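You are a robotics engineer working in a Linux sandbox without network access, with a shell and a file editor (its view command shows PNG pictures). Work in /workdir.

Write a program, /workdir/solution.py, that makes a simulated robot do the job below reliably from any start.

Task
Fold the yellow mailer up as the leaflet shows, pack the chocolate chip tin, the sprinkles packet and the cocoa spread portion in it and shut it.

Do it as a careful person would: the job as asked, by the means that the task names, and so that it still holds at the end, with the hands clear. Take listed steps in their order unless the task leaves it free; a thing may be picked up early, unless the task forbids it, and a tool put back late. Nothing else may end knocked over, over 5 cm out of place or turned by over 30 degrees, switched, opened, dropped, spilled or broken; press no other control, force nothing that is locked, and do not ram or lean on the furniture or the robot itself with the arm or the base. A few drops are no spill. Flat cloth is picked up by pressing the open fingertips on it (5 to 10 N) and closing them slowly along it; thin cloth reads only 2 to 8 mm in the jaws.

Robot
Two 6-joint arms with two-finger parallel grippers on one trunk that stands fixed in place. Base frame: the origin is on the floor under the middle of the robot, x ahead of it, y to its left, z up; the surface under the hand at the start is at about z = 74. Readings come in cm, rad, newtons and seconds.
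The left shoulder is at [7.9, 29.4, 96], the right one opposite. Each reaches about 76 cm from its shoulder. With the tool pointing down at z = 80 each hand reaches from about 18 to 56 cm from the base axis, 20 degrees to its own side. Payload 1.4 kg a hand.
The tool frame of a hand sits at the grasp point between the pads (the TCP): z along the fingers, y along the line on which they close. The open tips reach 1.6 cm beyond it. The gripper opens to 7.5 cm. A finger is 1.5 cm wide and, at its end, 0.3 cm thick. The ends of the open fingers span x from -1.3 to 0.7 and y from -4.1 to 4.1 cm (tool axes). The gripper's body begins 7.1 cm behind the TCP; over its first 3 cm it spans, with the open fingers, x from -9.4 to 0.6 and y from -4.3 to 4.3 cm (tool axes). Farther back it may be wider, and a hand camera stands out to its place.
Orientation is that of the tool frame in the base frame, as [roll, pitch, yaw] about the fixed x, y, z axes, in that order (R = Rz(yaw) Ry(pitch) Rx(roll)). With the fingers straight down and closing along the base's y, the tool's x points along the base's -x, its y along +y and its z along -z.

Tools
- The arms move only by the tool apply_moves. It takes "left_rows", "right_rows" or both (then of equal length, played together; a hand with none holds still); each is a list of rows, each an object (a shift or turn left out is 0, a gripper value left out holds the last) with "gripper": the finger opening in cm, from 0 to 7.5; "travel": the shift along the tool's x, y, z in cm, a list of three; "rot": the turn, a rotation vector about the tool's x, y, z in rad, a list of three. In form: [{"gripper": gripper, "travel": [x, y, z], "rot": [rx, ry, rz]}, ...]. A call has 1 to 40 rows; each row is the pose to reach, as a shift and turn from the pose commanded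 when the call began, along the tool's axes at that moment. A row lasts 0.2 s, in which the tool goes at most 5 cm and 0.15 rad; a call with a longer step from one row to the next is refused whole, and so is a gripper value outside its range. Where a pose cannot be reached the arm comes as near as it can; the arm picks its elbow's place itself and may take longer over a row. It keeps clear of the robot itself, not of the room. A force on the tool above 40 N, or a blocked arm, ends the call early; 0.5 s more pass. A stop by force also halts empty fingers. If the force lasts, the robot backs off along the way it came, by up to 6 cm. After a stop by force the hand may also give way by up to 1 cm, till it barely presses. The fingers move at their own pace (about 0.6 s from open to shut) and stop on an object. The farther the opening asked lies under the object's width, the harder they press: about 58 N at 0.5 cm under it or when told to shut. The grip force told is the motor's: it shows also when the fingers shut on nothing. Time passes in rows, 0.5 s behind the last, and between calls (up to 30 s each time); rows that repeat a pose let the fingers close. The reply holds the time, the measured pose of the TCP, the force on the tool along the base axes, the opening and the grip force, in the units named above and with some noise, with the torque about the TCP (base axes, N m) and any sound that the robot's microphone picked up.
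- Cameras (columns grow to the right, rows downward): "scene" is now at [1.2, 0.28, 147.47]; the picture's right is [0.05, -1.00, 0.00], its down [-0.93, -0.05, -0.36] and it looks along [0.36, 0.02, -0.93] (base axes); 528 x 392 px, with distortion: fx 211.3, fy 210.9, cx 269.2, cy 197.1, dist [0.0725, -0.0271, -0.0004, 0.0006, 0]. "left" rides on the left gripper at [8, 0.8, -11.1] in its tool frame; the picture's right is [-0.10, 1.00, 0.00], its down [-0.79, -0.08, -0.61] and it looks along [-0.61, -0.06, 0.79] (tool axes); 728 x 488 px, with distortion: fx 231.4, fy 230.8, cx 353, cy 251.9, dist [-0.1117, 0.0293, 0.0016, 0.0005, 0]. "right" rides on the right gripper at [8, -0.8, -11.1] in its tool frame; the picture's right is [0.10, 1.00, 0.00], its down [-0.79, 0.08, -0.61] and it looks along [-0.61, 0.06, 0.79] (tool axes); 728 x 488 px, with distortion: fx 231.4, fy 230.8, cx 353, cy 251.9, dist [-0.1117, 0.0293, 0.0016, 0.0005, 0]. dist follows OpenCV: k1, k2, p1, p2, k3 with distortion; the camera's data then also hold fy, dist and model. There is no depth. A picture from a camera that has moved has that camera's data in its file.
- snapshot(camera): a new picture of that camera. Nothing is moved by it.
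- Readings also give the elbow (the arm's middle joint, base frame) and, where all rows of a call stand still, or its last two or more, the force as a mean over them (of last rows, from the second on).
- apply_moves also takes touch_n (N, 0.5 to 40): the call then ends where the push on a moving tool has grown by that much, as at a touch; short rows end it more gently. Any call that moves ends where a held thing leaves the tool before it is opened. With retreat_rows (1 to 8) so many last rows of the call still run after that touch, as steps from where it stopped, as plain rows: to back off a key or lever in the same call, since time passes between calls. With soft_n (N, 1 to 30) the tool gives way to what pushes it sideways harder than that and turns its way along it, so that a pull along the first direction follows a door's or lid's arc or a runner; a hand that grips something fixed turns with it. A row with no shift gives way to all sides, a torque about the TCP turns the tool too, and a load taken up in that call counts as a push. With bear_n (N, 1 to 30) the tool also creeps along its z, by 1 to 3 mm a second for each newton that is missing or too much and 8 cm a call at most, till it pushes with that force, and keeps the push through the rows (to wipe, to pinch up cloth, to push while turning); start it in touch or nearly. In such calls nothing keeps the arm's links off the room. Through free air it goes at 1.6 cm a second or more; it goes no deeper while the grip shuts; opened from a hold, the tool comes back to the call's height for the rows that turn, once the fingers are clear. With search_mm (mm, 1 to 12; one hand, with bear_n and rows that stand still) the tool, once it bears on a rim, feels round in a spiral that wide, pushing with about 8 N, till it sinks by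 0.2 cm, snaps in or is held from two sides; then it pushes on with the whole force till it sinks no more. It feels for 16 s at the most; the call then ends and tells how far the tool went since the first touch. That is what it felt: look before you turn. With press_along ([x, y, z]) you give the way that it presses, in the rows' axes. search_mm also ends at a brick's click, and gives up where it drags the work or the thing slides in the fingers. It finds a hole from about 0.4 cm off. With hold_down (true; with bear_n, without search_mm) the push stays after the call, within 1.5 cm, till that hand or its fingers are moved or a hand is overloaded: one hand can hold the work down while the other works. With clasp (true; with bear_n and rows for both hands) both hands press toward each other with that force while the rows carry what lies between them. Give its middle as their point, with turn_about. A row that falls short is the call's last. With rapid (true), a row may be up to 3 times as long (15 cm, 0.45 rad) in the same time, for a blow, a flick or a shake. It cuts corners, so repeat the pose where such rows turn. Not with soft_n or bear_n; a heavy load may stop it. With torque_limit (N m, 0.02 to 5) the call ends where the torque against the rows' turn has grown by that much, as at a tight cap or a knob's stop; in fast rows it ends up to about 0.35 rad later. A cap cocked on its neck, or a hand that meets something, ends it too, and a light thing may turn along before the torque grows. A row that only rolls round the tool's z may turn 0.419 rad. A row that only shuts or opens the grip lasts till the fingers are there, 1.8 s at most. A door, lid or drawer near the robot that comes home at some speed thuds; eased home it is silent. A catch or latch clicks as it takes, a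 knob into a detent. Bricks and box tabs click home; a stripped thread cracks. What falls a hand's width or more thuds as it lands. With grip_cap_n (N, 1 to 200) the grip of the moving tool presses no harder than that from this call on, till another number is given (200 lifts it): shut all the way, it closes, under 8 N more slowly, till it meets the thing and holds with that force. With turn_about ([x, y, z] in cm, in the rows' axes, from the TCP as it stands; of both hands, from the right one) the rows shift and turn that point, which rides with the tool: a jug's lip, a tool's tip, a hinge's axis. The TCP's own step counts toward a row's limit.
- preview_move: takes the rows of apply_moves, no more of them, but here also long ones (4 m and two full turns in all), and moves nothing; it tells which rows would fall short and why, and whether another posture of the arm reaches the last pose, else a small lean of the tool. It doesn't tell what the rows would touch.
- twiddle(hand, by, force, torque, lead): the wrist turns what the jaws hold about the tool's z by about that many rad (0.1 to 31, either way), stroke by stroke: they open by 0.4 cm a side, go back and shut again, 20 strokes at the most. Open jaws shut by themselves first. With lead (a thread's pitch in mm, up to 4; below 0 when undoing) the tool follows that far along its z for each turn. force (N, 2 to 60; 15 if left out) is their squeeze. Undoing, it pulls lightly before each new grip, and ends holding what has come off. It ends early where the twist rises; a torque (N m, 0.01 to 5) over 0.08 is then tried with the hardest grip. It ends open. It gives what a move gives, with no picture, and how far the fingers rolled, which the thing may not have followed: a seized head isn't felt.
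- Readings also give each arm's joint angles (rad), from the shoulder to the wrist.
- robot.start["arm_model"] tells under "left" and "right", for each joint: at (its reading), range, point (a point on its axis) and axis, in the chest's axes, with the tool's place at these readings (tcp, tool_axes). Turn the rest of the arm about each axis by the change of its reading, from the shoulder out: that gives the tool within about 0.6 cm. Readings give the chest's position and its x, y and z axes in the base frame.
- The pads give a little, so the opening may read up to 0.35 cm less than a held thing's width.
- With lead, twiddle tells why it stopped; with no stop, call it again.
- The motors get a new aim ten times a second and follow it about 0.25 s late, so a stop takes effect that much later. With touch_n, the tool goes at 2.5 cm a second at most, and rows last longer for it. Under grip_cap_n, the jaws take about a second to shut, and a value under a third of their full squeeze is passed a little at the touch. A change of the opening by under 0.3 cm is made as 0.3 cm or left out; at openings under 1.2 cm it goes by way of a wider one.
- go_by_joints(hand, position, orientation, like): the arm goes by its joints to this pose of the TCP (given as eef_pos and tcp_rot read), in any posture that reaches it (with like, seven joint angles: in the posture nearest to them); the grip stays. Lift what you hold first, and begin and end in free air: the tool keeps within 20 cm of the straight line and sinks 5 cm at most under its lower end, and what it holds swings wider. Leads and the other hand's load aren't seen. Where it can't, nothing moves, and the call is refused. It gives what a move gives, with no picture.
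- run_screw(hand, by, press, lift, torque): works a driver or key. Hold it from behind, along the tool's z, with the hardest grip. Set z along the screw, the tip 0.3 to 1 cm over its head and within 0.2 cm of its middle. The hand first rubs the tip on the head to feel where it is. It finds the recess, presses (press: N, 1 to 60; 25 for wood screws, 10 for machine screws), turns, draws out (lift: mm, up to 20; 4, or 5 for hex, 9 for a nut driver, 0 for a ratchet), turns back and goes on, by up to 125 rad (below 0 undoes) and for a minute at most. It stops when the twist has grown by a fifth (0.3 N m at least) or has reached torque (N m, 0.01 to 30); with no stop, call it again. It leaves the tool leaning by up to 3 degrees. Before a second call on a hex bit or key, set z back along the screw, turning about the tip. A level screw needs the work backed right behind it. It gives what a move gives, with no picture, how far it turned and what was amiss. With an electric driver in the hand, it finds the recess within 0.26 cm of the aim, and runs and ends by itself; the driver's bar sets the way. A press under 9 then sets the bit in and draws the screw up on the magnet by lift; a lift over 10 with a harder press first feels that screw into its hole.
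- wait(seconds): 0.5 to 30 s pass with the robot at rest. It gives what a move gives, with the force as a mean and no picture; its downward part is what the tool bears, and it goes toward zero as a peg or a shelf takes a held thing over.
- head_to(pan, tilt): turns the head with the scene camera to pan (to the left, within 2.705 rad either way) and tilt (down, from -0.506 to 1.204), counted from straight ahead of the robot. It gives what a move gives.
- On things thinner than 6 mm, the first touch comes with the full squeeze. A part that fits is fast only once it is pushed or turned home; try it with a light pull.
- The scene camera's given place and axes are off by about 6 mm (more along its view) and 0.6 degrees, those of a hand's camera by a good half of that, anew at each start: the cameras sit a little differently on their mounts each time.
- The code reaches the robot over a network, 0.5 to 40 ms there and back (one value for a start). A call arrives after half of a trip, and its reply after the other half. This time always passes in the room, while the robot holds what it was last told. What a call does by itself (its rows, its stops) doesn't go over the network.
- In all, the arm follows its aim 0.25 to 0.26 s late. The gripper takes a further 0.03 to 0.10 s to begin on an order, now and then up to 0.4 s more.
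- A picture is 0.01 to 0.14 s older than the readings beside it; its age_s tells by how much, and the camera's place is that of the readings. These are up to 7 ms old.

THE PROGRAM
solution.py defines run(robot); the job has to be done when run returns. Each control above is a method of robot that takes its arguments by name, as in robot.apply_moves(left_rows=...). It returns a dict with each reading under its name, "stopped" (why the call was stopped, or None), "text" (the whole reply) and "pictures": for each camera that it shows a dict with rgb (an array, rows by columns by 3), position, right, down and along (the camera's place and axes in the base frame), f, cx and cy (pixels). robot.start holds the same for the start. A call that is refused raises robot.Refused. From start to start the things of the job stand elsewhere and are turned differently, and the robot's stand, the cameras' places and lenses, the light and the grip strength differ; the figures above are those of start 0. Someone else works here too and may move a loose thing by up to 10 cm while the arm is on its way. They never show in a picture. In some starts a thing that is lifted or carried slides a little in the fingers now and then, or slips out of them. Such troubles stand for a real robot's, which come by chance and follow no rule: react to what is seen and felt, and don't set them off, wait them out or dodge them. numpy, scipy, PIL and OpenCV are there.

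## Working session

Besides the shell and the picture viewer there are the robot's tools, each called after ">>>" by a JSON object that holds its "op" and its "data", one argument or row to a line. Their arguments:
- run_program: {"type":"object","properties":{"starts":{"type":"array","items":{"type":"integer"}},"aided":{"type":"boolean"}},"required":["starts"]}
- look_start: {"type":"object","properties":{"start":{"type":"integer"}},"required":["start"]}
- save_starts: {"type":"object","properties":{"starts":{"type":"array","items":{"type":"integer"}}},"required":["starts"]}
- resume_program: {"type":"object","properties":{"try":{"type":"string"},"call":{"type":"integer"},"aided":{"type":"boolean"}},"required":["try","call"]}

Start 0 reads:
t: 0.0
left_eef_pos: [33.67, 20.48, 98.02]
left_tcp_rot: [-3.135, 0.002, 3.14]
left_wrist_force: [-0.3, 0.5, -0.7]
left_moment: [-0.01, 0.0, 0.03]
left_width: 7.5
left_grasp_force: 0.1
left_joint angles: [0.286, 0.234, 0.0, 1.562, 1.342, 1.564, 0.284]
left_elbow: [13.78, 27.69, 121.72]
right_eef_pos: [27.83, -44.2, 100.1]
right_tcp_rot: [-3.13, 0.002, 3.138]
right_wrist_force: [0.4, 0.2, 0.4]
right_moment: [-0.04, -0.01, 0.0]
right_width: 7.5
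right_grasp_force: 0.1
right_joint angles: [-0.492, 0.094, 0.0, 1.642, 1.396, 1.581, -0.489]
right_elbow: [10.01, -32.1, 122.3]
chest position: [-0.01, 0.0, 95.99]
chest axes: [[1.0, 0.0004, 0.0], [-0.0004, 1.0, 0.0], [0.0, 0.0, 1.0]]
head pan, tilt: [0.049, 1.201]
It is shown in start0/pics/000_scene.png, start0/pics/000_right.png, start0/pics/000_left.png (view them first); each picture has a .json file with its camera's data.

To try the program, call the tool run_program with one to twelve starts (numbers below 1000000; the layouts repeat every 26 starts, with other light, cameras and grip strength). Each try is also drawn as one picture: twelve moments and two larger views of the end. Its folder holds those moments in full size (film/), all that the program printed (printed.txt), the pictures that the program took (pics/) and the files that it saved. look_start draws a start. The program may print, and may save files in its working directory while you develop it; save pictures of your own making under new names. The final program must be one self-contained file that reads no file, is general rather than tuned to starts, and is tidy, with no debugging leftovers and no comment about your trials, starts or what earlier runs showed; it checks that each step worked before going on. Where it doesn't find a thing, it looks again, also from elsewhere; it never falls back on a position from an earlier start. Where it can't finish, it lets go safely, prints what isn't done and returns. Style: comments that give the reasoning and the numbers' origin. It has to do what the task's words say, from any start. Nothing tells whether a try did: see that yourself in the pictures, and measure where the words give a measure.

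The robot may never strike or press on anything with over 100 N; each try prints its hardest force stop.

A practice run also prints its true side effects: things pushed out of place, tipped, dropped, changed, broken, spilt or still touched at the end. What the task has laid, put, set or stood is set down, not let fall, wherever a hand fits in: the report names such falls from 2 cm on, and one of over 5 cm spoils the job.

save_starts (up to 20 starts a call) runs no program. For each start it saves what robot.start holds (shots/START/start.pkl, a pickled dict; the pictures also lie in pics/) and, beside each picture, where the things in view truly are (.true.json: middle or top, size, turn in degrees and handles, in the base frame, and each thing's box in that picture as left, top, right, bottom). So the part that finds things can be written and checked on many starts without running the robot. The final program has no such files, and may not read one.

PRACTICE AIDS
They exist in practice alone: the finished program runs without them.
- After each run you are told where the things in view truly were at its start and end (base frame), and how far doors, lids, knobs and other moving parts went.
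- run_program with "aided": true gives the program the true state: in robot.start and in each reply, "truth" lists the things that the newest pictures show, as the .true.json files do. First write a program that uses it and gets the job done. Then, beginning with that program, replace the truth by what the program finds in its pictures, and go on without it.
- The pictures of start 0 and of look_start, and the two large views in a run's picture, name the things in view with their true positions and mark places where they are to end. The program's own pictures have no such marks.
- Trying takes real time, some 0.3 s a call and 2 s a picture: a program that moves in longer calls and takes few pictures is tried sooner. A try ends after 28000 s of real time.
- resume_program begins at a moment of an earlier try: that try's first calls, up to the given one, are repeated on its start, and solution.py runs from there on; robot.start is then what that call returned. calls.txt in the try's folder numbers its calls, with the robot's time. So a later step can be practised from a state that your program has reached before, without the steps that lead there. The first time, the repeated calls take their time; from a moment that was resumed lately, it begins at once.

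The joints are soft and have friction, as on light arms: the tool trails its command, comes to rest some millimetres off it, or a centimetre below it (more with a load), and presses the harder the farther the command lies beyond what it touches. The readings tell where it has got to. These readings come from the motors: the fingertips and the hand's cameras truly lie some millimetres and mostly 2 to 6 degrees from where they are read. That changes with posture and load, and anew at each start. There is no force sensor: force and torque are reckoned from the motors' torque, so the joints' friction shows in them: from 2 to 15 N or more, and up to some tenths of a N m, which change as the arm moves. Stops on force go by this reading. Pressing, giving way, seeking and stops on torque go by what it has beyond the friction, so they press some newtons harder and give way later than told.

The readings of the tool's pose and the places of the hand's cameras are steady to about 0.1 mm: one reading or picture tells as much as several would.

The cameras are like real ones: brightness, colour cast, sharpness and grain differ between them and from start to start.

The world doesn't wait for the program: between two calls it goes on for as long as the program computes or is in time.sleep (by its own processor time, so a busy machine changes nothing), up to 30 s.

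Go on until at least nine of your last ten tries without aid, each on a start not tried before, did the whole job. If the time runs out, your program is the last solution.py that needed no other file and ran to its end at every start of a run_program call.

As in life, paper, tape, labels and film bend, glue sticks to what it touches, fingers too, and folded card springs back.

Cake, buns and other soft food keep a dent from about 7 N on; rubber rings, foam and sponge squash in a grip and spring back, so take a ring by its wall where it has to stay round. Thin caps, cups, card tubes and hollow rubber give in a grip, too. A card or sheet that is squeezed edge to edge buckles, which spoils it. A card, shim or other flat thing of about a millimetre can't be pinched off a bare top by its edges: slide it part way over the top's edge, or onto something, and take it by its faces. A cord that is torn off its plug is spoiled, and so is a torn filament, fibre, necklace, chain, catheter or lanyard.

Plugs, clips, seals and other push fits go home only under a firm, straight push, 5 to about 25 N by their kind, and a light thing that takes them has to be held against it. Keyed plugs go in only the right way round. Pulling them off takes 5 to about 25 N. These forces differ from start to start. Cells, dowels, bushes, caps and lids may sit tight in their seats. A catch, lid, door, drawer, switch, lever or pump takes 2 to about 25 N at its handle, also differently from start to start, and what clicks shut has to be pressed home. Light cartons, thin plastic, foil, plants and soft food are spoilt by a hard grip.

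```bash
cd /workdir; ls -laR . | head -50; cat start0/pics/*.json; nproc; free -g; python3 -V
```

```text
.:
total 16
drwxr-xr-x  4 agent agent 4096 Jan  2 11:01 .
drwxr-xr-x 22 root  root  4096 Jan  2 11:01 ..
drwxr-xr-x  2 agent agent 4096 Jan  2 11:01 pics
drwxr-xr-x  3 agent agent 4096 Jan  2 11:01 start0

./pics:
total 8
drwxr-xr-x 2 agent agent 4096 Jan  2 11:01 .
drwxr-xr-x 4 agent agent 4096 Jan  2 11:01 ..

./start0:
total 12
drwxr-xr-x 3 agent agent 4096 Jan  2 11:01 .
drwxr-xr-x 4 agent agent 4096 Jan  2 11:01 ..
drwxr-xr-x 2 agent agent 4096 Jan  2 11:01 pics

./start0/pics:
total 1276
drwxr-xr-x 2 agent agent   4096 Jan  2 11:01 .
drwxr-xr-x 3 agent agent   4096 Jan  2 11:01 ..
-rw-r--r-- 1 agent agent    274 Jan  1  1970 000_left.json
-rw-r--r-- 1 agent agent 436943 Jan  1  1970 000_left.png
-rw-r--r-- 1 agent agent    274 Jan  1  1970 000_right.json
-rw-r--r-- 1 agent agent 509630 Jan  1  1970 000_right.png
-rw-r--r-- 1 agent agent    270 Jan  1  1970 000_scene.json
-rw-r--r-- 1 agent agent 332226 Jan  1  1970 000_scene.png
{"position": [25.53, 21.35, 109.08], "right": [0.098, 0.9952, -0.0065], "down": [0.7861, -0.0734, 0.6137], "along": [0.6103, -0.0653, -0.7895], "f": 231.4, "cx": 353.0, "cy": 251.9, "fy": 230.8, "dist": [-0.1117, 0.0293, 0.0016, 0.0005, 0], "model": "radial", "age_s": 0.05}{"position": [19.65, -44.8, 111.2], "right": [-0.0952, 0.9954, -0.0115], "down": [0.7865, 0.0823, 0.6121], "along": [0.6102, 0.0493, -0.7908], "f": 231.4, "cx": 353.0, "cy": 251.9, "fy": 230.8, "dist": [-0.1117, 0.0293, 0.0016, 0.0005, 0], "model": "radial", "age_s": 0.028}{"position": [1.2, 0.28, 147.47], "right": [0.0493, -0.9988, 0.0], "down": [-0.9309, -0.046, -0.3624], "along": [0.3619, 0.0179, -0.932], "f": 211.3, "cx": 269.2, "cy": 197.1, "fy": 210.9, "dist":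 [0.0725, -0.0271, -0.0004, 0.0006, 0], "model": "radial", "age_s": 0.053}2
               total        used        free      shared  buff/cache   available
Mem:               3           0           3           0           0           3
Swap:              0           0           0
Python 3.13.15
```

View /workdir/start0/pics/000_scene.png

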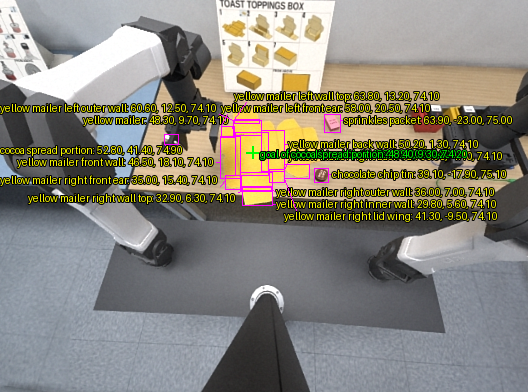

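View /workdir/start0/pics/000_left.png

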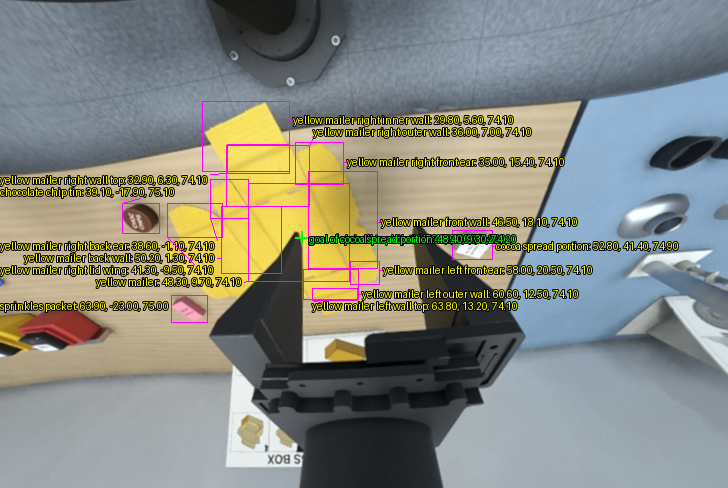

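View /workdir/start0/pics/000_right.png

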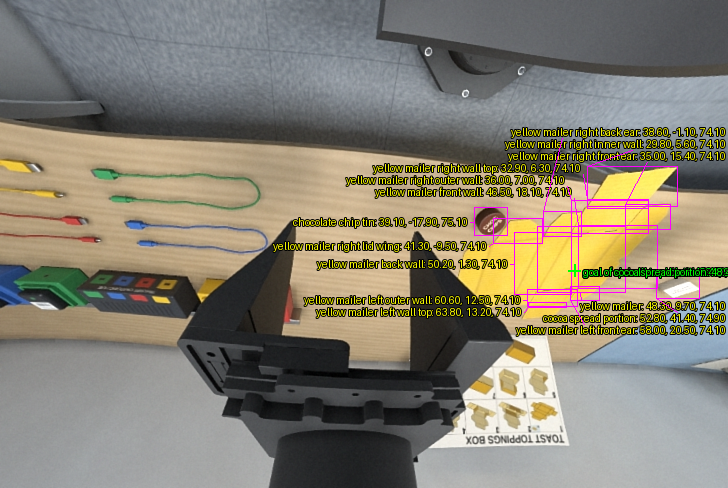

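>>> {"op": "save_starts", "data": {
  "starts": [0,1,2,3,4,5,6,7,8,9,10,11,12,13,14,15,16,17,18,19]
}}

```text
shots/0: start.pkl, pics/000_scene.true.json, pics/000_right.true.json, pics/000_left.true.json
shots/1: start.pkl, pics/000_scene.true.json, pics/000_right.true.json, pics/000_left.true.json
shots/2: start.pkl, pics/000_scene.true.json, pics/000_right.true.json, pics/000_left.true.json
shots/3: start.pkl, pics/000_scene.true.json, pics/000_right.true.json, pics/000_left.true.json
shots/4: start.pkl, pics/000_scene.true.json, pics/000_right.true.json, pics/000_left.true.json
shots/5: start.pkl, pics/000_scene.true.json, pics/000_right.true.json, pics/000_left.true.json
shots/6: start.pkl, pics/000_scene.true.json, pics/000_right.true.json, pics/000_left.true.json
shots/7: start.pkl, pics/000_scene.true.json, pics/000_right.true.json, pics/000_left.true.json
shots/8: start.pkl, pics/000_scene.true.json, pics/000_right.true.json, pics/000_left.true.json
shots/9: start.pkl, pics/000_scene.true.json, pics/000_right.true.json, pics/000_left.true.json
shots/10: start.pkl, pics/000_scene.true.json, pics/000_right.true.json, pics/000_left.true.json
shots/11: start.pkl, pics/000_scene.true.json, pics/000_right.true.json, pics/000_left.true.json
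shots/12: start.pkl, pics/000_scene.true.json, pics/000_right.true.json, pics/000_left.true.json
shots/13: start.pkl, pics/000_scene.true.json, pics/000_right.true.json, pics/000_left.true.json
shots/14: start.pkl, pics/000_scene.true.json, pics/000_right.true.json, pics/000_left.true.json
shots/15: start.pkl, pics/000_scene.true.json, pics/000_right.true.json, pics/000_left.true.json
shots/16: start.pkl, pics/000_scene.true.json, pics/000_right.true.json, pics/000_left.true.json
shots/17: start.pkl, pics/000_scene.true.json, pics/000_right.true.json, pics/000_left.true.json
shots/18: start.pkl, pics/000_scene.true.json, pics/000_right.true.json, pics/000_left.true.json
shots/19: start.pkl, pics/000_scene.true.json, pics/000_right.true.json, pics/000_left.true.json
```

```bash
cd /workdir; ls -R shots | head -40; cat shots/0/pics/*scene*.true.json
```

```text
shots:
0
1
10
11
12
13
14
15
16
17
18
19
2
3
4
5
6
7
8
9

shots/0:
pics
start.pkl

shots/0/pics:
000_left.json
000_left.png
000_left.true.json
000_right.json
000_right.png
000_right.true.json
000_scene.json
000_scene.png
000_scene.true.json

shots/1:
pics
start.pkl
{"time_s": 0.0, "things": [{"name": "yellow mailer", "centre": [48.3, 9.7, 74.1], "size": [19.1, 11.2, 0.2], "yaw": -168.0, "tilt": 0, "foot_top_z": [74.0, 74.2], "box": [235, 132, 268, 175]}, {"name": "chocolate chip tin", "centre": [39.1, -17.9, 75.1], "size": [5.0, 5.0, 2.2], "yaw": 157.0, "tilt": 0, "foot_top_z": [74.0, 76.2], "box": [314, 168, 328, 182]}, {"name": "yellow mailer inside", "top": [48.4, 9.3, 74.2], "size": [15.2, 8.6], "yaw": -168.0}, {"name": "sprinkles packet", "centre": [63.9, -23.0, 75.0], "size": [4.0, 6.5, 2.0], "yaw": 111.0, "tilt": 0, "foot_top_z": [74.0, 76.0], "box": [324, 114, 340, 132]}, {"name": "cocoa spread portion", "centre":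 [52.8, 41.4, 74.9], "size": [4.2, 5.6, 1.8], "yaw": 156.0, "tilt": 0, "foot_top_z": [74.0, 75.8], "box": [164, 134, 178, 144]}, {"name": "yellow mailer right front ear", "centre": [35.0, 15.4, 74.1], "handles": [[33.2, 14.6, 74.1]], "moves": "turns", "axis": [-0.22, 0.98, 0.0], "pivot": [37.3, 16.2, 74.1], "now": -0.0, "shut_open": [90.0, 0.0], "box": [225, 175, 241, 189]}, {"name": "yellow mailer front wall", "centre": [46.5, 18.1, 74.1], "moves": "turns", "axis": [0.98, 0.22, 0.0], "pivot": [47.1, 15.2, 74.1], "now": 0.0, "shut_open": [90.0, 0.0], "box": [220, 136, 240, 178]}, {"name": "yellow mailer right outer wall", "centre": [36.0, 7.0, 74.1], "moves": "turns", "axis": [-0.22, 0.98, 0.0], "pivot": [39.0, 7.7, 74.1], "now": -0.0, "shut_open": [90.0, 0.0], "box": [240, 172, 272, 190]}, {"name": "yellow mailer right wall top", "centre": [32.9, 6.3, 74.1], "moves": "turns", "axis": [-0.22, 0.98, 0.0], "pivot": [33.1, 6.4, 74.1], "now": -0.0, "shut_open": [90.0, 0.0], "box": [242, 186, 271, 191]}, {"name": "yellow mailer right inner wall", "centre": [29.8, 5.6, 74.1], "handles": [[27.6, 5.2, 74.1]], "moves": "turns", "axis": [-0.22, 0.98, 0.0], "pivot": [32.6, 6.3, 74.1], "now": -0.0, "shut_open": [90.0, 0.0], "box": [242, 187, 272, 205]}, {"name": "yellow mailer right back ear", "centre": [38.6, -1.1, 74.1], "handles": [[36.6, -1.1, 74.1]], "moves": "turns", "axis": [-0.22, 0.98, 0.0], "pivot": [41.1, -0.7, 74.1], "now": 0.0, "shut_open": [90.0, 0.0], "box": [269, 169, 284, 182]}, {"name": "yellow mailer left front ear", "centre": [58.0, 20.5, 74.1], "handles": [[60.0, 20.6, 74.1]], "moves": "turns", "axis": [0.22, -0.98, 0.0], "pivot": [55.6, 20.2, 74.1], "now": -0.0, "shut_open": [90.0, 0.0], "box": [221, 126, 234, 137]}, {"name": "yellow mailer back wall", "centre":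 [50.2, 1.3, 74.1], "moves": "turns", "axis": [-0.98, -0.22, 0.0], "pivot": [49.5, 4.3, 74.1], "now": -0.0, "shut_open": [90.0, 0.0], "box": [261, 130, 284, 171]}, {"name": "yellow mailer left outer wall", "centre": [60.6, 12.5, 74.1], "moves": "turns", "axis": [0.22, -0.98, 0.0], "pivot": [57.7, 11.8, 74.1], "now": -0.0, "shut_open": [90.0, 0.0], "box": [233, 120, 261, 135]}, {"name": "yellow mailer left wall top", "centre": [63.8, 13.2, 74.1], "moves": "turns", "axis": [0.22, -0.98, 0.0], "pivot": [63.5, 13.1, 74.1], "now": 0.0, "shut_open": [90.0, 0.0], "box": [234, 119, 259, 123]}, {"name": "yellow mailer right lid wing", "centre": [41.3, -9.5, 74.1], "handles": [[39.5, -11.1, 74.1]], "moves": "turns", "axis": [-0.22, 0.98, 0.0], "pivot": [43.5, -8.8, 74.1], "now": 0.0, "shut_open": [90.0, 0.0], "box": [284, 164, 309, 178]}]}
```

```bash
cd /workdir; python3 -c "
import json,glob,pickle
for s in range(20):
    d={}
    for f in glob.glob(f'shots/{s}/pics/*.true.json'):
        for t in json.load(open(f))['things']:
            d[t['name']]=t
    print('---',s)
    for k,t in d.items():
        if 'moves' not in t: print('  ',k,t.get('centre',t.get('top')),t['size'],t['yaw'])
    print('   parts',len([k for k in d if 'moves' in d[k]]))
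st=pickle.load(open('shots/0/start.pkl','rb'))
for k,v in st.items():
    if k!='pictures': print(k,v)
print(st['pictures']['scene'].keys())
"
```

```text
--- 0
   yellow mailer [48.3, 9.7, 74.1] [19.1, 11.2, 0.2] -168.0
   chocolate chip tin [39.1, -17.9, 75.1] [5.0, 5.0, 2.2] 157.0
   yellow mailer inside [48.4, 9.3, 74.2] [15.2, 8.6] -168.0
   sprinkles packet [63.9, -23.0, 75.0] [4.0, 6.5, 2.0] 111.0
   cocoa spread portion [52.8, 41.4, 74.9] [4.2, 5.6, 1.8] 156.0
   parts 11
--- 1
   yellow mailer [51.1, 4.6, 74.1] [19.1, 11.2, 0.2] 4.0
   chocolate chip tin [41.0, -24.5, 75.1] [5.0, 5.0, 2.2] -114.0
   yellow mailer inside [51.1, 5.0, 74.2] [15.2, 8.6] 4.0
   sprinkles packet [58.6, -29.4, 75.0] [4.0, 6.5, 2.0] 90.0
   cocoa spread portion [32.9, 36.1, 74.9] [4.2, 5.6, 1.8] 59.0
   hand tracker [60.8, -55.5, 80.2] [4.6, 6.3, 2.4] -90.0
   red tracker dock [60.8, -55.5, 76.9] [8.5, 8.9, 5.8] -90.0
   parts 9
--- 2
   yellow mailer [42.1, -3.7, 74.1] [19.1, 11.2, 0.2] -89.0
   chocolate chip tin [38.4, -33.7, 75.1] [5.0, 5.0, 2.2] -120.0
   yellow mailer inside [42.5, -3.7, 74.2] [15.2, 8.6] -89.0
   sprinkles packet [56.4, -26.1, 75.0] [4.0, 6.5, 2.0] -97.0
   cocoa spread portion [38.7, 35.4, 74.9] [4.2, 5.6, 1.8] 151.0
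   parts 11
--- 3
   yellow mailer [47.0, 4.7, 74.1] [19.1, 11.2, 0.2] -162.0
   chocolate chip tin [40.0, -22.6, 75.1] [5.0, 5.0, 2.2] -3.0
   yellow mailer inside [47.1, 4.3, 74.2] [15.2, 8.6] -162.0
   sprinkles packet [68.5, -21.3, 75.0] [4.0, 6.5, 2.0] 122.0
   cocoa spread portion [43.8, 29.0, 74.9] [4.2, 5.6, 1.8] -69.0
   parts 11
--- 4
   yellow mailer [42.9, 2.3, 74.1] [19.1, 11.2, 0.2] -93.0
   chocolate chip tin [49.0, -20.5, 75.1] [5.0, 5.0, 2.2] -142.0
   yellow mailer inside [43.3, 2.3, 74.2] [15.2, 8.6] -93.0
   sprinkles packet [42.1, -30.5, 75.0] [4.0, 6.5, 2.0] 30.0
   cocoa spread portion [40.4, 35.2, 74.9] [4.2, 5.6, 1.8] -142.0
   parts 11
--- 5
   yellow mailer [45.2, -12.5, 74.1] [19.1, 11.2, 0.2] -130.0
   chocolate chip tin [40.0, -37.1, 75.1] [5.0, 5.0, 2.2] -74.0
   yellow mailer inside [45.5, -12.8, 74.2] [15.2, 8.6] -130.0
   sprinkles packet [47.2, -47.3, 75.0] [4.0, 6.5, 2.0] 29.0
   cocoa spread portion [56.8, 27.8, 74.9] [4.2, 5.6, 1.8] -4.0
   parts 11
--- 6
   yellow mailer [46.2, 19.1, 74.1] [19.1, 11.2, 0.2] -93.0
   chocolate chip tin [41.1, -17.7, 75.1] [5.0, 5.0, 2.2] -37.0
   yellow mailer inside [46.6, 19.1, 74.2] [15.2, 8.6] -93.0
   sprinkles packet [53.4, -8.6, 75.0] [4.0, 6.5, 2.0] 103.0
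   cocoa spread portion [54.7, 49.7, 74.9] [4.2, 5.6, 1.8] 1.0
   parts 11
--- 7
   yellow mailer [45.1, 14.0, 74.1] [19.1, 11.2, 0.2] -119.0
   chocolate chip tin [36.2, -18.3, 75.1] [5.0, 5.0, 2.2] 15.0
   yellow mailer inside [45.5, 13.8, 74.2] [15.2, 8.6] -119.0
   sprinkles packet [33.4, -10.3, 75.0] [4.0, 6.5, 2.0] 59.0
   cocoa spread portion [43.9, 37.3, 74.9] [4.2, 5.6, 1.8] 9.0
   parts 11
--- 8
   yellow mailer [39.4, 11.4, 74.1] [19.1, 11.2, 0.2] -107.0
   chocolate chip tin [44.9, -18.3, 75.1] [5.0, 5.0, 2.2] -42.0
   yellow mailer inside [39.7, 11.2, 74.2] [15.2, 8.6] -107.0
   sprinkles packet [63.8, -24.7, 75.0] [4.0, 6.5, 2.0] 116.0
   cocoa spread portion [42.9, 41.3, 74.9] [4.2, 5.6, 1.8] -165.0
   parts 11
--- 9
   yellow mailer [53.5, 5.2, 74.1] [19.1, 11.2, 0.2] 39.0
   chocolate chip tin [64.8, -13.2, 75.1] [5.0, 5.0, 2.2] 2.0
   yellow mailer inside [53.2, 5.5, 74.2] [15.2, 8.6] 39.0
   sprinkles packet [47.8, -22.1, 75.0] [4.0, 6.5, 2.0] -26.0
   cocoa spread portion [61.6, 29.9, 74.9] [4.2, 5.6, 1.8] -148.0
   parts 11
--- 10
   yellow mailer [38.8, -6.1, 74.1] [19.1, 11.2, 0.2] -126.0
   chocolate chip tin [62.6, -35.1, 75.1] [5.0, 5.0, 2.2] -177.0
   yellow mailer inside [39.1, -6.3, 74.2] [15.2, 8.6] -126.0
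   sprinkles packet [50.1, -40.6, 75.0] [4.0, 6.5, 2.0] 71.0
   cocoa spread portion [43.1, 20.0, 74.9] [4.2, 5.6, 1.8] 152.0
   parts 11
--- 11
   yellow mailer [45.4, 17.1, 74.1] [19.1, 11.2, 0.2] -149.0
   chocolate chip tin [44.7, -16.3, 75.1] [5.0, 5.0, 2.2] 58.0
   yellow mailer inside [45.6, 16.8, 74.2] [15.2, 8.6] -149.0
   sprinkles packet [36.0, -6.3, 75.0] [4.0, 6.5, 2.0] 112.0
   cocoa spread portion [44.6, 41.9, 74.9] [4.2, 5.6, 1.8] 153.0
   parts 11
--- 12
   yellow mailer [43.1, 13.3, 74.1] [19.1, 11.2, 0.2] -99.0
   chocolate chip tin [35.9, -16.0, 75.1] [5.0, 5.0, 2.2] 55.0
   yellow mailer inside [43.5, 13.2, 74.2] [15.2, 8.6] -99.0
   sprinkles packet [46.5, -22.1, 75.0] [4.0, 6.5, 2.0] -143.0
   cocoa spread portion [43.7, 45.3, 74.9] [4.2, 5.6, 1.8] 34.0
   parts 11
--- 13
   yellow mailer [47.9, -6.1, 74.1] [19.1, 11.2, 0.2] 22.0
   chocolate chip tin [39.0, -34.2, 75.1] [5.0, 5.0, 2.2] -176.0
   yellow mailer inside [47.7, -5.7, 74.2] [15.2, 8.6] 22.0
   sprinkles packet [60.7, -26.2, 75.0] [4.0, 6.5, 2.0] 64.0
   cocoa spread portion [36.9, 41.5, 74.9] [4.2, 5.6, 1.8] 164.0
   parts 11
--- 14
   yellow mailer [41.3, 7.1, 74.1] [19.1, 11.2, 0.2] -93.0
   chocolate chip tin [46.7, -20.6, 75.1] [5.0, 5.0, 2.2] -16.0
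   yellow mailer inside [41.7, 7.0, 74.2] [15.2, 8.6] -93.0
   sprinkles packet [63.5, -26.5, 75.0] [4.0, 6.5, 2.0] 45.0
   cocoa spread portion [65.9, 34.0, 74.9] [4.2, 5.6, 1.8] 125.0
   parts 11
--- 15
   yellow mailer [37.2, 1.2, 74.1] [19.1, 11.2, 0.2] -66.0
   chocolate chip tin [46.8, -27.8, 75.1] [5.0, 5.0, 2.2] 85.0
   yellow mailer inside [37.5, 1.4, 74.2] [15.2, 8.6] -66.0
   sprinkles packet [57.4, -20.3, 75.0] [4.0, 6.5, 2.0] 140.0
   cocoa spread portion [56.3, 27.4, 74.9] [4.2, 5.6, 1.8] -164.0
   parts 11
--- 16
   yellow mailer [42.5, 21.3, 74.1] [19.1, 11.2, 0.2] 95.0
   chocolate chip tin [42.7, -26.1, 75.1] [5.0, 5.0, 2.2] -81.0
   yellow mailer inside [42.1, 21.2, 74.2] [15.2, 8.6] 95.0
   sprinkles packet [32.5, -20.2, 75.0] [4.0, 6.5, 2.0] -63.0
   cocoa spread portion [37.0, 50.2, 74.9] [4.2, 5.6, 1.8] 142.0
   parts 11
--- 17
   yellow mailer [43.0, -14.4, 74.1] [19.1, 11.2, 0.2] -95.0
   chocolate chip tin [68.0, -25.6, 75.3] [5.0, 5.0, 2.2] 170.0
   yellow mailer inside [43.4, -14.5, 74.2] [15.2, 8.6] -95.0
   sprinkles packet [57.2, -27.6, 75.2] [4.0, 6.5, 2.0] 41.0
   cocoa spread portion [46.2, 23.2, 74.9] [4.2, 5.6, 1.8] 175.0
   parts 11
--- 18
   yellow mailer [54.0, 11.8, 74.1] [19.1, 11.2, 0.2] 111.0
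   chocolate chip tin [39.9, -13.3, 75.1] [5.0, 5.0, 2.2] 73.0
   yellow mailer inside [53.6, 11.6, 74.2] [15.2, 8.6] 111.0
   sprinkles packet [49.0, -12.6, 75.0] [4.0, 6.5, 2.0] 9.0
   cocoa spread portion [39.3, 40.1, 74.9] [4.2, 5.6, 1.8] -144.0
   parts 11
--- 19
   yellow mailer [49.0, 7.7, 74.1] [19.1, 11.2, 0.2] 84.0
   chocolate chip tin [47.5, -48.6, 75.1] [5.0, 5.0, 2.2] -152.0
   yellow mailer inside [48.7, 7.8, 74.2] [15.2, 8.6] 84.0
   sprinkles packet [43.3, -27.4, 75.0] [4.0, 6.5, 2.0] 70.0
   cocoa spread portion [44.9, 40.4, 74.9] [4.2, 5.6, 1.8] -53.0
   spacer ring [38.8, 81.0, 75.1] [4.4, 4.4, 2.2] -90.0
   medium tier [51.3, 72.0, 75.5] [10.0, 9.8, 3.0] -90.0
   hand tracker [65.8, -65.5, 80.2] [4.6, 6.3, 2.4] -90.0
   red tracker dock [65.8, -65.5, 76.9] [8.5, 8.9, 5.8] -90.0
   parts 5
stopped None
text t: 0.0
left_eef_pos: [33.67, 20.48, 98.02]
left_tcp_rot: [-3.135, 0.002, 3.14]
left_wrist_force: [-0.3, 0.5, -0.7]
left_moment: [-0.01, 0.0, 0.03]
left_width: 7.5
left_grasp_force: 0.1
left_joint angles: [0.286, 0.234, 0.0, 1.562, 1.342, 1.564, 0.284]
left_elbow: [13.78, 27.69, 121.72]
right_eef_pos: [27.83, -44.2, 100.1]
right_tcp_rot: [-3.13, 0.002, 3.138]
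right_wrist_force: [0.4, 0.2, 0.4]
right_moment: [-0.04, -0.01, 0.0]
right_width: 7.5
right_grasp_force: 0.1
right_joint angles: [-0.492, 0.094, 0.0, 1.642, 1.396, 1.581, -0.489]
right_elbow: [10.01, -32.1, 122.3]
chest position: [-0.01, 0.0, 95.99]
chest axes: [[1.0, 0.0004, 0.0], [-0.0004, 1.0, 0.0], [0.0, 0.0, 1.0]]
head pan, tilt: [0.049, 1.201]
t 0.0
left_eef_pos [33.67, 20.48, 98.02]
left_tcp_rot [-3.135, 0.002, 3.14]
left_wrist_force [-0.3, 0.5, -0.7]
left_moment [-0.01, 0.0, 0.03]
left_width 7.5
left_grasp_force 0.1
left_joint angles [0.286, 0.234, 0.0, 1.562, 1.342, 1.564, 0.284]
left_elbow [13.78, 27.69, 121.72]
right_eef_pos [27.83, -44.2, 100.1]
right_tcp_rot [-3.13, 0.002, 3.138]
right_wrist_force [0.4, 0.2, 0.4]
right_moment [-0.04, -0.01, 0.0]
right_width 7.5
right_grasp_force 0.1
right_joint angles [-0.492, 0.094, 0.0, 1.642, 1.396, 1.581, -0.489]
right_elbow [10.01, -32.1, 122.3]
chest position [-0.01, 0.0, 95.99]
chest axes [[1.0, 0.0004, 0.0], [-0.0004, 1.0, 0.0], [0.0, 0.0, 1.0]]
head pan, tilt [0.049, 1.201]
arm_model {'left': {'at': [0.28623, 0.23422, 0.0, 1.56155, 1.34181, 1.56399, 0.28484], 'range': [[-2.58309, 3.01942], [-1.53589, 2.05949], [0.0, 0.0], [0.03491, 3.05433], [-1.53589, 1.53589], [0.03491, 3.10669], [-2.05949, 2.05949]], 'point': [[6.0, 30.0, -4.09], [7.92, 29.43, 0.0], [7.92, 29.43, 0.0], [13.8, 27.7, 25.68], [37.99, 20.58, 26.06], [41.81, 19.46, 18.68], [38.03, 20.55, 15.13]], 'axis': [[0.0, 0.0, -1.0], [0.2823, 0.9593, 0.0], [0.0, 0.0, 0.0], [0.2823, 0.9593, 0.0], [0.2823, 0.9593, 0.0], [0.9593, -0.2823, 0.004], [-0.002, 0.0076, 1.0]], 'slides': [False, False, False, False, False, False, False], 'tcp': [33.65, 20.45, 2.02], 'tool_axes': [[-1.0, 0.0015, -0.002], [0.0015, 1.0, -0.0076], [0.002, -0.0076, -1.0]]}, 'right': {'at': [-0.49183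, 0.09512, 0.0, 1.64218, 1.39714, 1.58109, -0.48869], 'range': [[-2.58309, 3.01942], [-1.53589, 2.05949], [0.0, 0.0], [0.03491, 3.05433], [-1.53589, 1.53589], [0.03491, 3.10669], [-2.05949, 2.05949]], 'point': [[6.0, -30.0, -4.09], [7.76, -30.94, 0.0], [7.76, -30.94, 0.0], [9.97, -32.13, 26.28], [32.15, -44.0, 28.14], [35.68, -45.9, 20.77], [32.2, -44.08, 17.21]], 'axis': [[0.0, 0.0, 1.0], [0.4722, 0.8815, 0.0], [0.0, 0.0, 0.0], [0.4722, 0.8815, 0.0], [0.4722, 0.8815, 0.0], [-0.8815, 0.4722, -0.0073], [0.0016, -0.0124, -0.9999]], 'slides': [False, False, False, False, False, False, False], 'tcp': [27.82, -44.23, 4.1], 'tool_axes': [[-1.0, 0.0031, -0.0016], [0.0031, 0.9999, -0.0124], [0.0016, -0.0124, -0.9999]]}}
dict_keys(['position', 'right', 'down', 'along', 'f', 'cx', 'cy', 'fy', 'dist', 'model', 'age_s', 'rgb'])
```

```bash
cd /workdir; mkdir -p v; python3 -c "
from PIL import Image
ims=[Image.open(f'shots/{s}/pics/000_scene.png').crop((100,0,440,230)) for s in range(20)]
W=Image.new('RGB',(340*5,230*4))
for i,im in enumerate(ims): W.paste(im,((i%5)*340,(i//5)*230))
W.save('v/all.png')
Image.open('shots/0/pics/000_scene.png').crop((150,0,400,220)).resize((1250,1100),Image.LANCZOS).save('v/a.png')
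"
```

```text
(no output)
```

View /workdir/v/all.png

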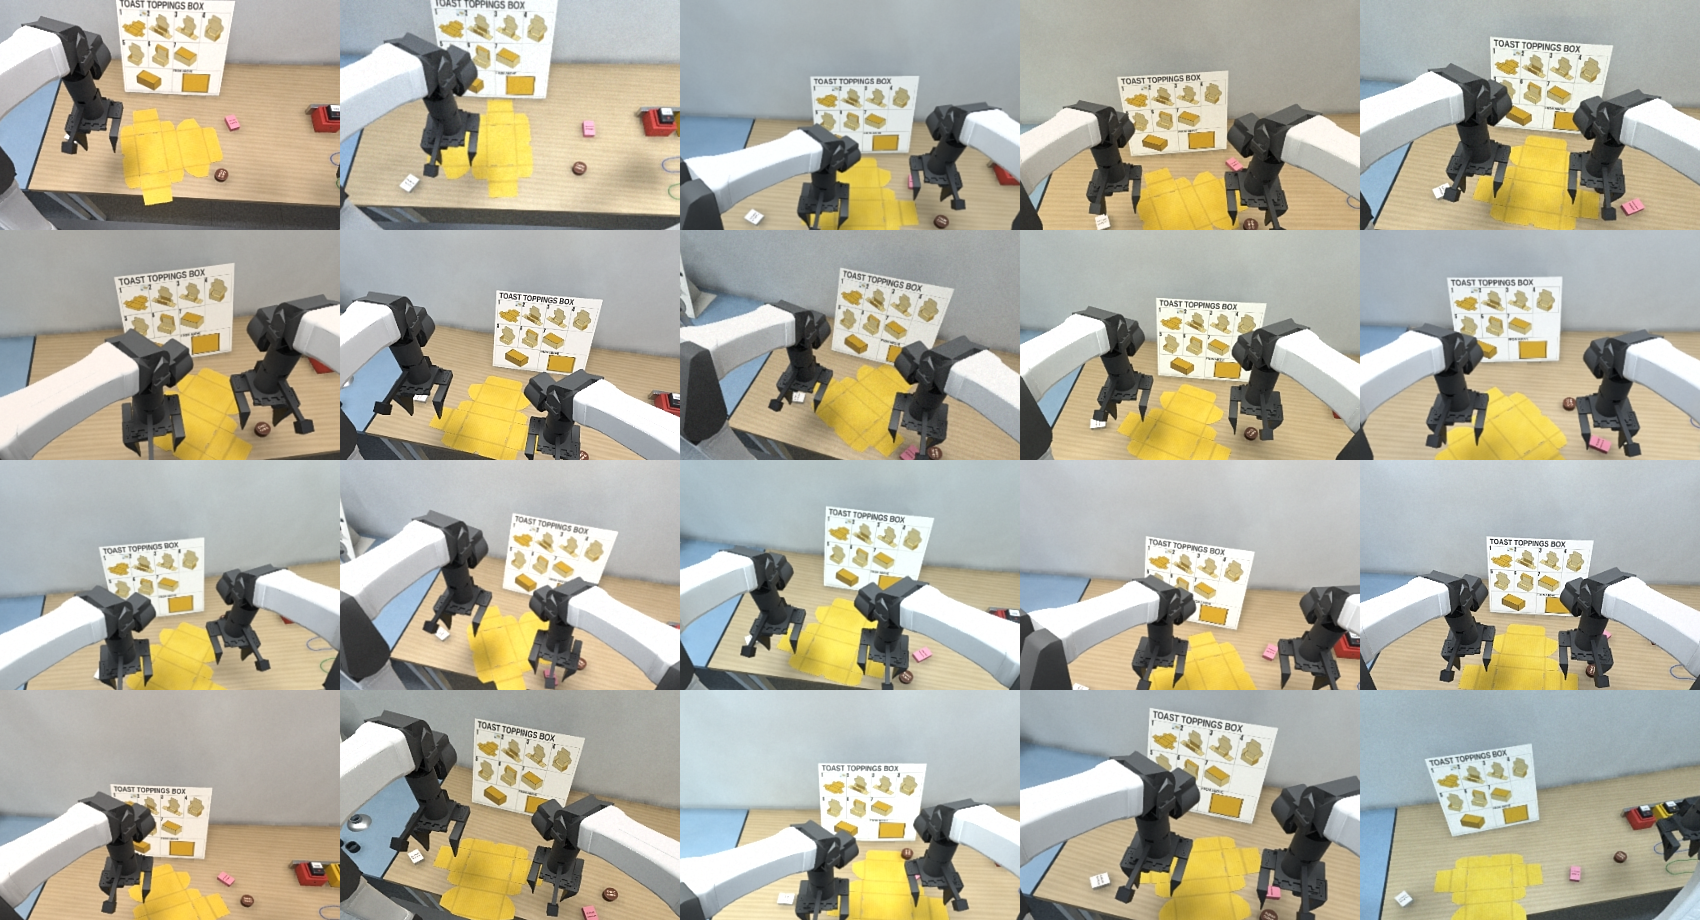

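View /workdir/v/a.png

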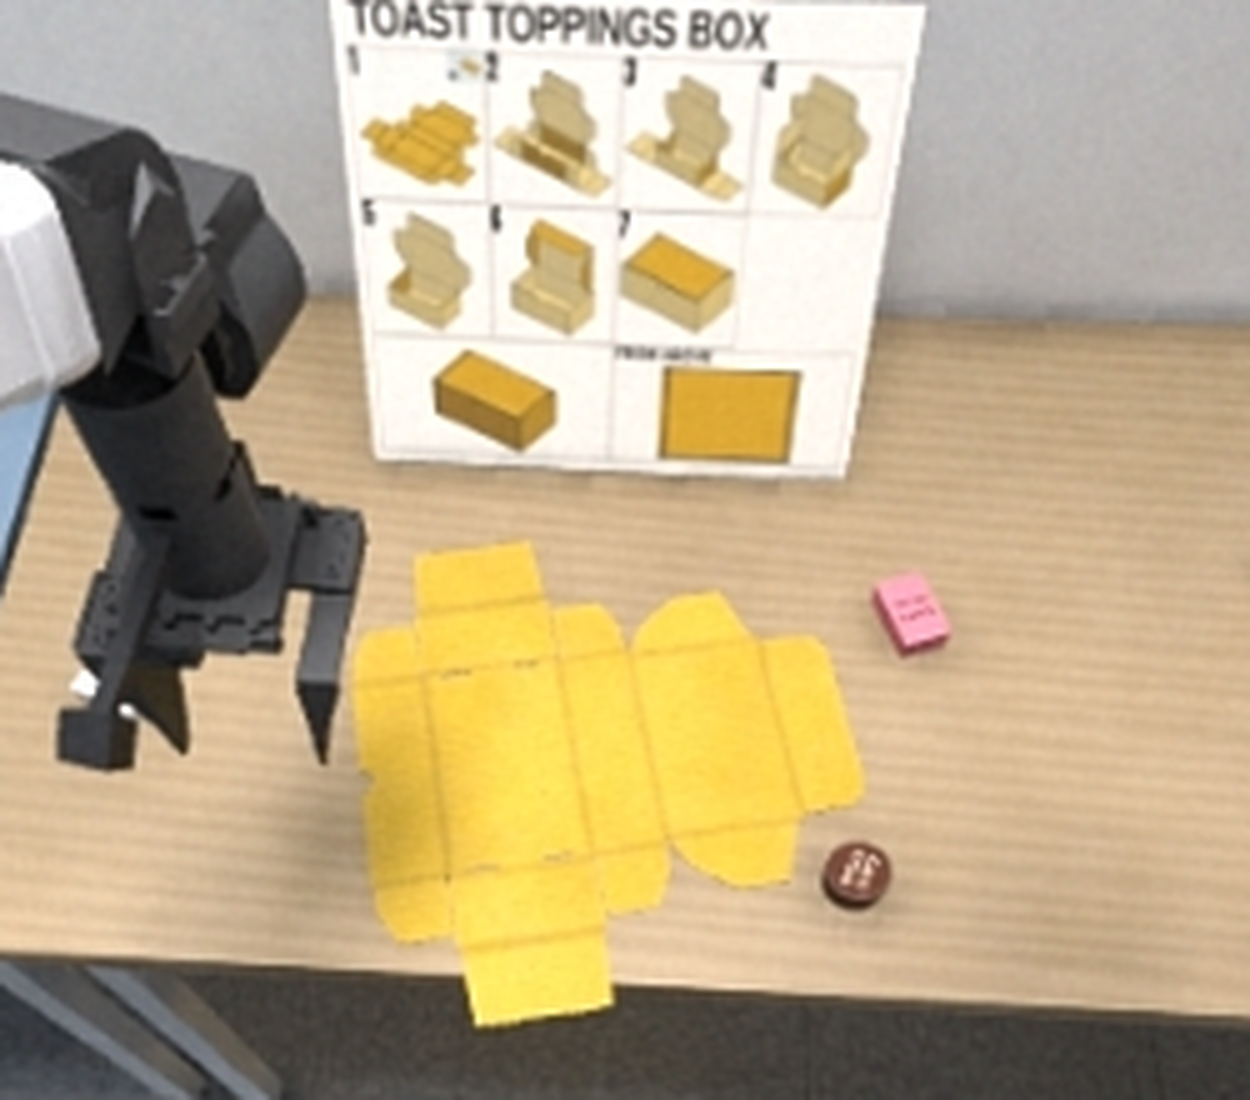

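```bash
cd /workdir; pip list 2>/dev/null; which gcc g++ cc; python3 -c "
import json,glob,pickle,numpy as np
from collections import defaultdict
A=defaultdict(list)
for s in range(20):
    d={}
    for f in glob.glob(f'shots/{s}/pics/*.true.json'):
        for t in json.load(open(f))['things']:
            d[t['name']]=t
    m=d['yellow mailer']; c=np.array(m['centre']); a=np.radians(m['yaw'])
    R=np.array([[np.cos(a),-np.sin(a),0],[np.sin(a),np.cos(a),0],[0,0,1]])
    for k,t in d.items():
        if 'moves' in t and 'mailer' in k:
            h=t.get('handles',[[np.nan]*3])[0]
            A[k].append(np.r_[R.T@(t['centre']-c),R.T@(t['pivot']-c),R.T@np.array(t['axis']),R.T@(h-c),t['shut_open']])
np.set_printoptions(precision=2,suppress=True,linewidth=200)
for k,v in A.items(): print(k[14:].ljust(20),len(v),np.mean(v,0))
"
```

```text
right front ear      14 [11.82 -8.44  0.    9.35 -8.65  0.    0.   -1.    0.   13.73 -8.04  0.   90.    0.  ]
front wall           15 [-0.   -8.56  0.    0.   -5.61  0.   -1.   -0.    0.     nan   nan   nan 90.    0.  ]
right outer wall     17 [12.6   0.02  0.    9.56 -0.01  0.    0.   -1.    0.     nan   nan   nan 90.    0.  ]
right wall top       15 [15.83  0.01  0.   15.59  0.01  0.    0.   -1.    0.     nan   nan   nan 90.    0.  ]
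right inner wall     15 [19.    0.01  0.   16.05  0.01  0.    0.   -1.    0.   21.19  0.01  0.   90.    0.  ]
right back ear       16 [11.8   8.45  0.    9.33  8.64  0.    0.   -1.    0.   13.72  8.06  0.   90.    0.  ]
left front ear       17 [-11.79  -8.45   0.    -9.33  -8.65   0.    -0.     1.     0.   -13.73  -8.06   0.    90.     0.  ]
back wall            15 [-0.03  8.62  0.   -0.02  5.6   0.    1.    0.    0.     nan   nan   nan 90.    0.  ]
left outer wall      19 [-12.61  -0.01   0.    -9.6   -0.01   0.    -0.     1.     0.      nan    nan    nan  90.     0.  ]
left wall top        16 [-15.83  -0.04   0.   -15.59  -0.03   0.    -0.     1.     0.      nan    nan    nan  90.     0.  ]
right lid wing       10 [10.98 17.24  0.    8.72 17.01  0.    0.   -1.    0.   13.12 18.39  0.   90.    0.  ]
left back ear        11 [-11.82   8.4    0.    -9.36   8.64   0.    -0.     1.     0.   -13.75   8.04   0.    90.     0.  ]
left lid wing        6 [-11.06  17.22   0.    -8.8   16.98   0.    -0.     1.     0.   -13.21  18.35   0.    90.     0.  ]
left inner wall      13 [-19.02  -0.01   0.   -16.05  -0.01   0.    -0.     1.     0.   -21.2   -0.03   0.    90.     0.  ]
lid                  8 [-0.01 17.07  0.   -0.02 11.61  0.    1.   -0.    0.     nan   nan   nan 90.    0.  ]
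tuck flap            5 [-0.1  25.27  0.   -0.08 22.57  0.    1.    0.    0.   -0.11 27.18  0.   90.    0.  ]which: no gcc in (/usr/local/sbin:/usr/local/bin:/usr/sbin:/usr/bin:/sbin:/bin)
which: no g++ in (/usr/local/sbin:/usr/local/bin:/usr/sbin:/usr/bin:/sbin:/bin)
which: no cc in (/usr/local/sbin:/usr/local/bin:/usr/sbin:/usr/bin:/sbin:/bin)
```

>>> {"op": "save_starts", "data": {
  "starts": [20,21,22,23,24,25,26,27,28,29,30,31,32,33,34,35,36,37,38,39]
}}

```text
shots/20: start.pkl, pics/000_scene.true.json, pics/000_right.true.json, pics/000_left.true.json
shots/21: start.pkl, pics/000_scene.true.json, pics/000_right.true.json, pics/000_left.true.json
shots/22: start.pkl, pics/000_scene.true.json, pics/000_right.true.json, pics/000_left.true.json
shots/23: start.pkl, pics/000_scene.true.json, pics/000_right.true.json, pics/000_left.true.json
shots/24: start.pkl, pics/000_scene.true.json, pics/000_right.true.json, pics/000_left.true.json
shots/25: start.pkl, pics/000_scene.true.json, pics/000_right.true.json, pics/000_left.true.json
shots/26: start.pkl, pics/000_scene.true.json, pics/000_right.true.json, pics/000_left.true.json
shots/27: start.pkl, pics/000_scene.true.json, pics/000_right.true.json, pics/000_left.true.json
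shots/28: start.pkl, pics/000_scene.true.json, pics/000_right.true.json, pics/000_left.true.json
shots/29: start.pkl, pics/000_scene.true.json, pics/000_right.true.json, pics/000_left.true.json
shots/30: start.pkl, pics/000_scene.true.json, pics/000_right.true.json, pics/000_left.true.json
shots/31: start.pkl, pics/000_scene.true.json, pics/000_right.true.json, pics/000_left.true.json
shots/32: start.pkl, pics/000_scene.true.json, pics/000_right.true.json, pics/000_left.true.json
shots/33: start.pkl, pics/000_scene.true.json, pics/000_right.true.json, pics/000_left.true.json
shots/34: start.pkl, pics/000_scene.true.json, pics/000_right.true.json, pics/000_left.true.json
shots/35: start.pkl, pics/000_scene.true.json, pics/000_right.true.json, pics/000_left.true.json
shots/36: start.pkl, pics/000_scene.true.json, pics/000_right.true.json, pics/000_left.true.json
shots/37: start.pkl, pics/000_scene.true.json, pics/000_right.true.json, pics/000_left.true.json
shots/38: start.pkl, pics/000_scene.true.json, pics/000_right.true.json, pics/000_left.true.json
shots/39: start.pkl, pics/000_scene.true.json, pics/000_right.true.json, pics/000_left.true.json
```

>>> {"op": "look_start", "data": {
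  "start": 4
}}

```text
t: 0.0
left_eef_pos: [29.9, 15.2, 97.7]
left_tcp_rot: [3.137, 0.009, 3.14]
left_wrist_force: [0.4, -0.9, 0.6]
left_moment: [0.03, 0.02, -0.01]
left_width: 7.5
left_grasp_force: 0.1
left_joint angles: [0.487, 0.176, 0.0, 1.644, 1.318, 1.58, 0.485]
left_elbow: [11.81, 26.9, 122.0]
right_eef_pos: [31.45, -11.32, 95.21]
right_tcp_rot: [-3.14, 0.009, -3.136]
right_wrist_force: [-0.5, -0.3, 0.4]
right_moment: [-0.01, 0.05, -0.01]
right_width: 7.5
right_grasp_force: 0.0
right_joint angles: [0.562, 0.304, 0.0, 1.581, 1.25, 1.576, 0.557]
right_elbow: [14.4, -24.69, 121.2]
chest position: [-0.0, -0.0, 95.99]
chest axes: [[1.0, 0.0004, 0.0], [-0.0004, 1.0, 0.0], [0.0, 0.0, 1.0]]
head pan, tilt: [0.105, 1.066]
pictures: runs/003_start4/pics/000_scene.png, runs/003_start4/pics/000_right.png, runs/003_start4/pics/000_left.png
```

```bash
cd /workdir; python3 -c "
import json,glob,pickle,numpy as np
for s in list(range(20,34)):
    d={}
    for f in glob.glob(f'shots/{s}/pics/*.true.json'):
        for t in json.load(open(f))['things']:
            d[t['name']]=t
    st=pickle.load(open(f'shots/{s}/start.pkl','rb'))
    print(s,[(k[:6],t['centre'],t['yaw']) for k,t in d.items() if 'moves' not in t and 'centre' in t], st['left_eef_pos'],st['right_eef_pos'],st['head pan, tilt'])
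import sys; print(sys.path)
import scipy,cv2; print(scipy.__version__,cv2.__version__,np.__version__)
"; ls $(python3 -c "import site;print(site.getsitepackages()[0])")
```

```text
20 [('yellow', [47.7, -20.6, 74.1], -28.0), ('chocol', [44.8, -36.6, 75.1], 171.0), ('sprink', [41.2, -46.3, 75.0], -56.0), ('cocoa ', [37.8, 11.0, 74.9], -58.0)] [27.38, 0.74, 95.31] [26.4, -29.17, 102.78] [-0.475, 1.093]
21 [('yellow', [56.6, 14.7, 74.1], 120.0), ('chocol', [51.3, -30.3, 75.1], 113.0), ('sprink', [65.7, -20.4, 75.0], -24.0), ('cocoa ', [50.4, 44.6, 74.9], 11.0)] [29.66, 15.24, 101.19] [28.05, -44.1, 99.7] [0.197, 1.009]
22 [('yellow', [45.8, -5.7, 74.1], -72.0), ('chocol', [41.2, -35.2, 75.1], -147.0), ('sprink', [51.7, -34.0, 75.0], -54.0), ('cocoa ', [55.5, 23.6, 74.9], 121.0)] [26.32, 6.96, 99.45] [32.02, -22.93, 101.13] [-0.122, 1.026]
23 [('yellow', [49.0, 8.6, 74.1], 161.0), ('chocol', [47.2, -37.1, 75.1], 169.0), ('sprink', [56.6, -26.3, 75.0], 5.0), ('cocoa ', [49.1, 40.9, 74.9], 46.0), ('spacer', [33.8, 78.5, 75.1], -90.0), ('medium', [46.3, 77.0, 75.5], -90.0)] [32.38, 52.45, 95.25] [29.95, -14.54, 97.53] [0.093, 1.018]
24 [('yellow', [45.4, 12.5, 74.1], 69.0), ('chocol', [44.5, -27.1, 75.1], 114.0), ('sprink', [56.6, -4.1, 75.0], 176.0), ('cocoa ', [41.8, 38.6, 74.9], -86.0)] [34.92, 18.23, 95.28] [32.25, -7.94, 95.25] [0.045, 1.016]
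25 [('yellow', [46.7, -7.3, 74.1], -121.0), ('chocol', [47.5, -47.1, 75.1], 67.0), ('sprink', [46.3, -35.1, 75.0], 145.0), ('cocoa ', [48.6, 24.7, 74.9], 15.0)] [27.11, 4.11, 95.16] [25.71, -59.14, 95.31] [-0.4, 0.857]
26 [('yellow', [48.3, 9.7, 74.1], -168.0), ('chocol', [39.1, -17.9, 75.1], 157.0), ('sprink', [63.9, -23.0, 75.0], 111.0), ('cocoa ', [52.9, 41.4, 74.9], 156.0)] [33.61, 20.53, 95.18] [27.76, -44.14, 97.82] [0.106, 1.026]
27 [('yellow', [51.1, 4.6, 74.1], 4.0), ('chocol', [41.0, -24.5, 75.1], -114.0), ('sprink', [58.6, -29.4, 75.0], 90.0), ('cocoa ', [32.9, 36.1, 74.9], 59.0)] [30.81, 12.52, 95.27] [29.56, -15.46, 100.8] [0.037, 1.052]
28 [('yellow', [42.1, -3.7, 74.1], -89.0), ('chocol', [38.4, -33.7, 75.1], -120.0), ('sprink', [56.4, -26.1, 75.0], -97.0), ('cocoa ', [38.7, 35.4, 74.9], 151.0)] [26.38, 6.91, 97.41] [36.14, -24.91, 95.21] [0.08, 1.051]
29 [('yellow', [47.0, 4.7, 74.1], -162.0), ('chocol', [40.0, -22.6, 75.1], -3.0), ('sprink', [68.5, -21.3, 75.0], 122.0), ('cocoa ', [43.8, 29.0, 74.9], -69.0)] [31.56, 10.68, 95.38] [31.35, -11.06, 95.21] [0.037, 0.979]
30 [('yellow', [42.9, 2.3, 74.1], -93.0), ('chocol', [49.0, -20.5, 75.1], -142.0), ('sprink', [42.1, -30.5, 75.0], 30.0), ('cocoa ', [40.4, 35.2, 74.9], -142.0)] [30.6, 13.14, 95.28] [25.32, -9.96, 100.91] [0.058, 1.061]
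31 [('yellow', [45.2, -12.5, 74.1], -130.0), ('chocol', [40.0, -37.1, 75.1], -74.0), ('sprink', [47.2, -47.3, 75.0], 29.0), ('cocoa ', [56.8, 27.8, 74.9], -4.0)] [27.11, 3.59, 95.22] [33.55, -33.28, 98.82] [-0.091, 1.042]
32 [('yellow', [46.2, 19.1, 74.1], -93.0), ('chocol', [41.1, -17.7, 75.1], -37.0), ('sprink', [53.4, -8.6, 75.0], 103.0), ('cocoa ', [54.7, 49.7, 74.9], 1.0)] [31.74, 23.24, 98.08] [27.21, -2.15, 95.22] [0.138, 1.037]
33 [('yellow', [45.1, 14.0, 74.1], -119.0), ('chocol', [36.2, -18.3, 75.1], 15.0), ('sprink', [33.4, -10.3, 75.0], 59.0), ('cocoa ', [44.0, 37.3, 74.9], 9.0)] [30.58, 25.15, 98.64] [27.05, -4.25, 99.0] [0.201, 1.084]
1.16.1 4.12.0 2.3.5
OpenGL
PIL
__pycache__
absl
absl_py-2.2.2.dist-info
etils
etils-1.12.0.dist-info
fsspec
fsspec-2024.12.0.dist-info
glfw
glfw-2.10.0.dist-info
importlib_resources
importlib_resources-6.4.4.dist-info
mujoco
mujoco-3.10.0.dist-info
mujoco.libs
numpy
numpy-2.3.5.dist-info
numpy.libs
pillow-12.3.0.dist-info
pillow.libs
pyopengl-3.1.10.dist-info
scipy
scipy-1.16.1.dist-info
scipy.libs
typing_extensions-4.15.0.dist-info
typing_extensions.py
zipp
zipp-3.21.0.dist-info
```

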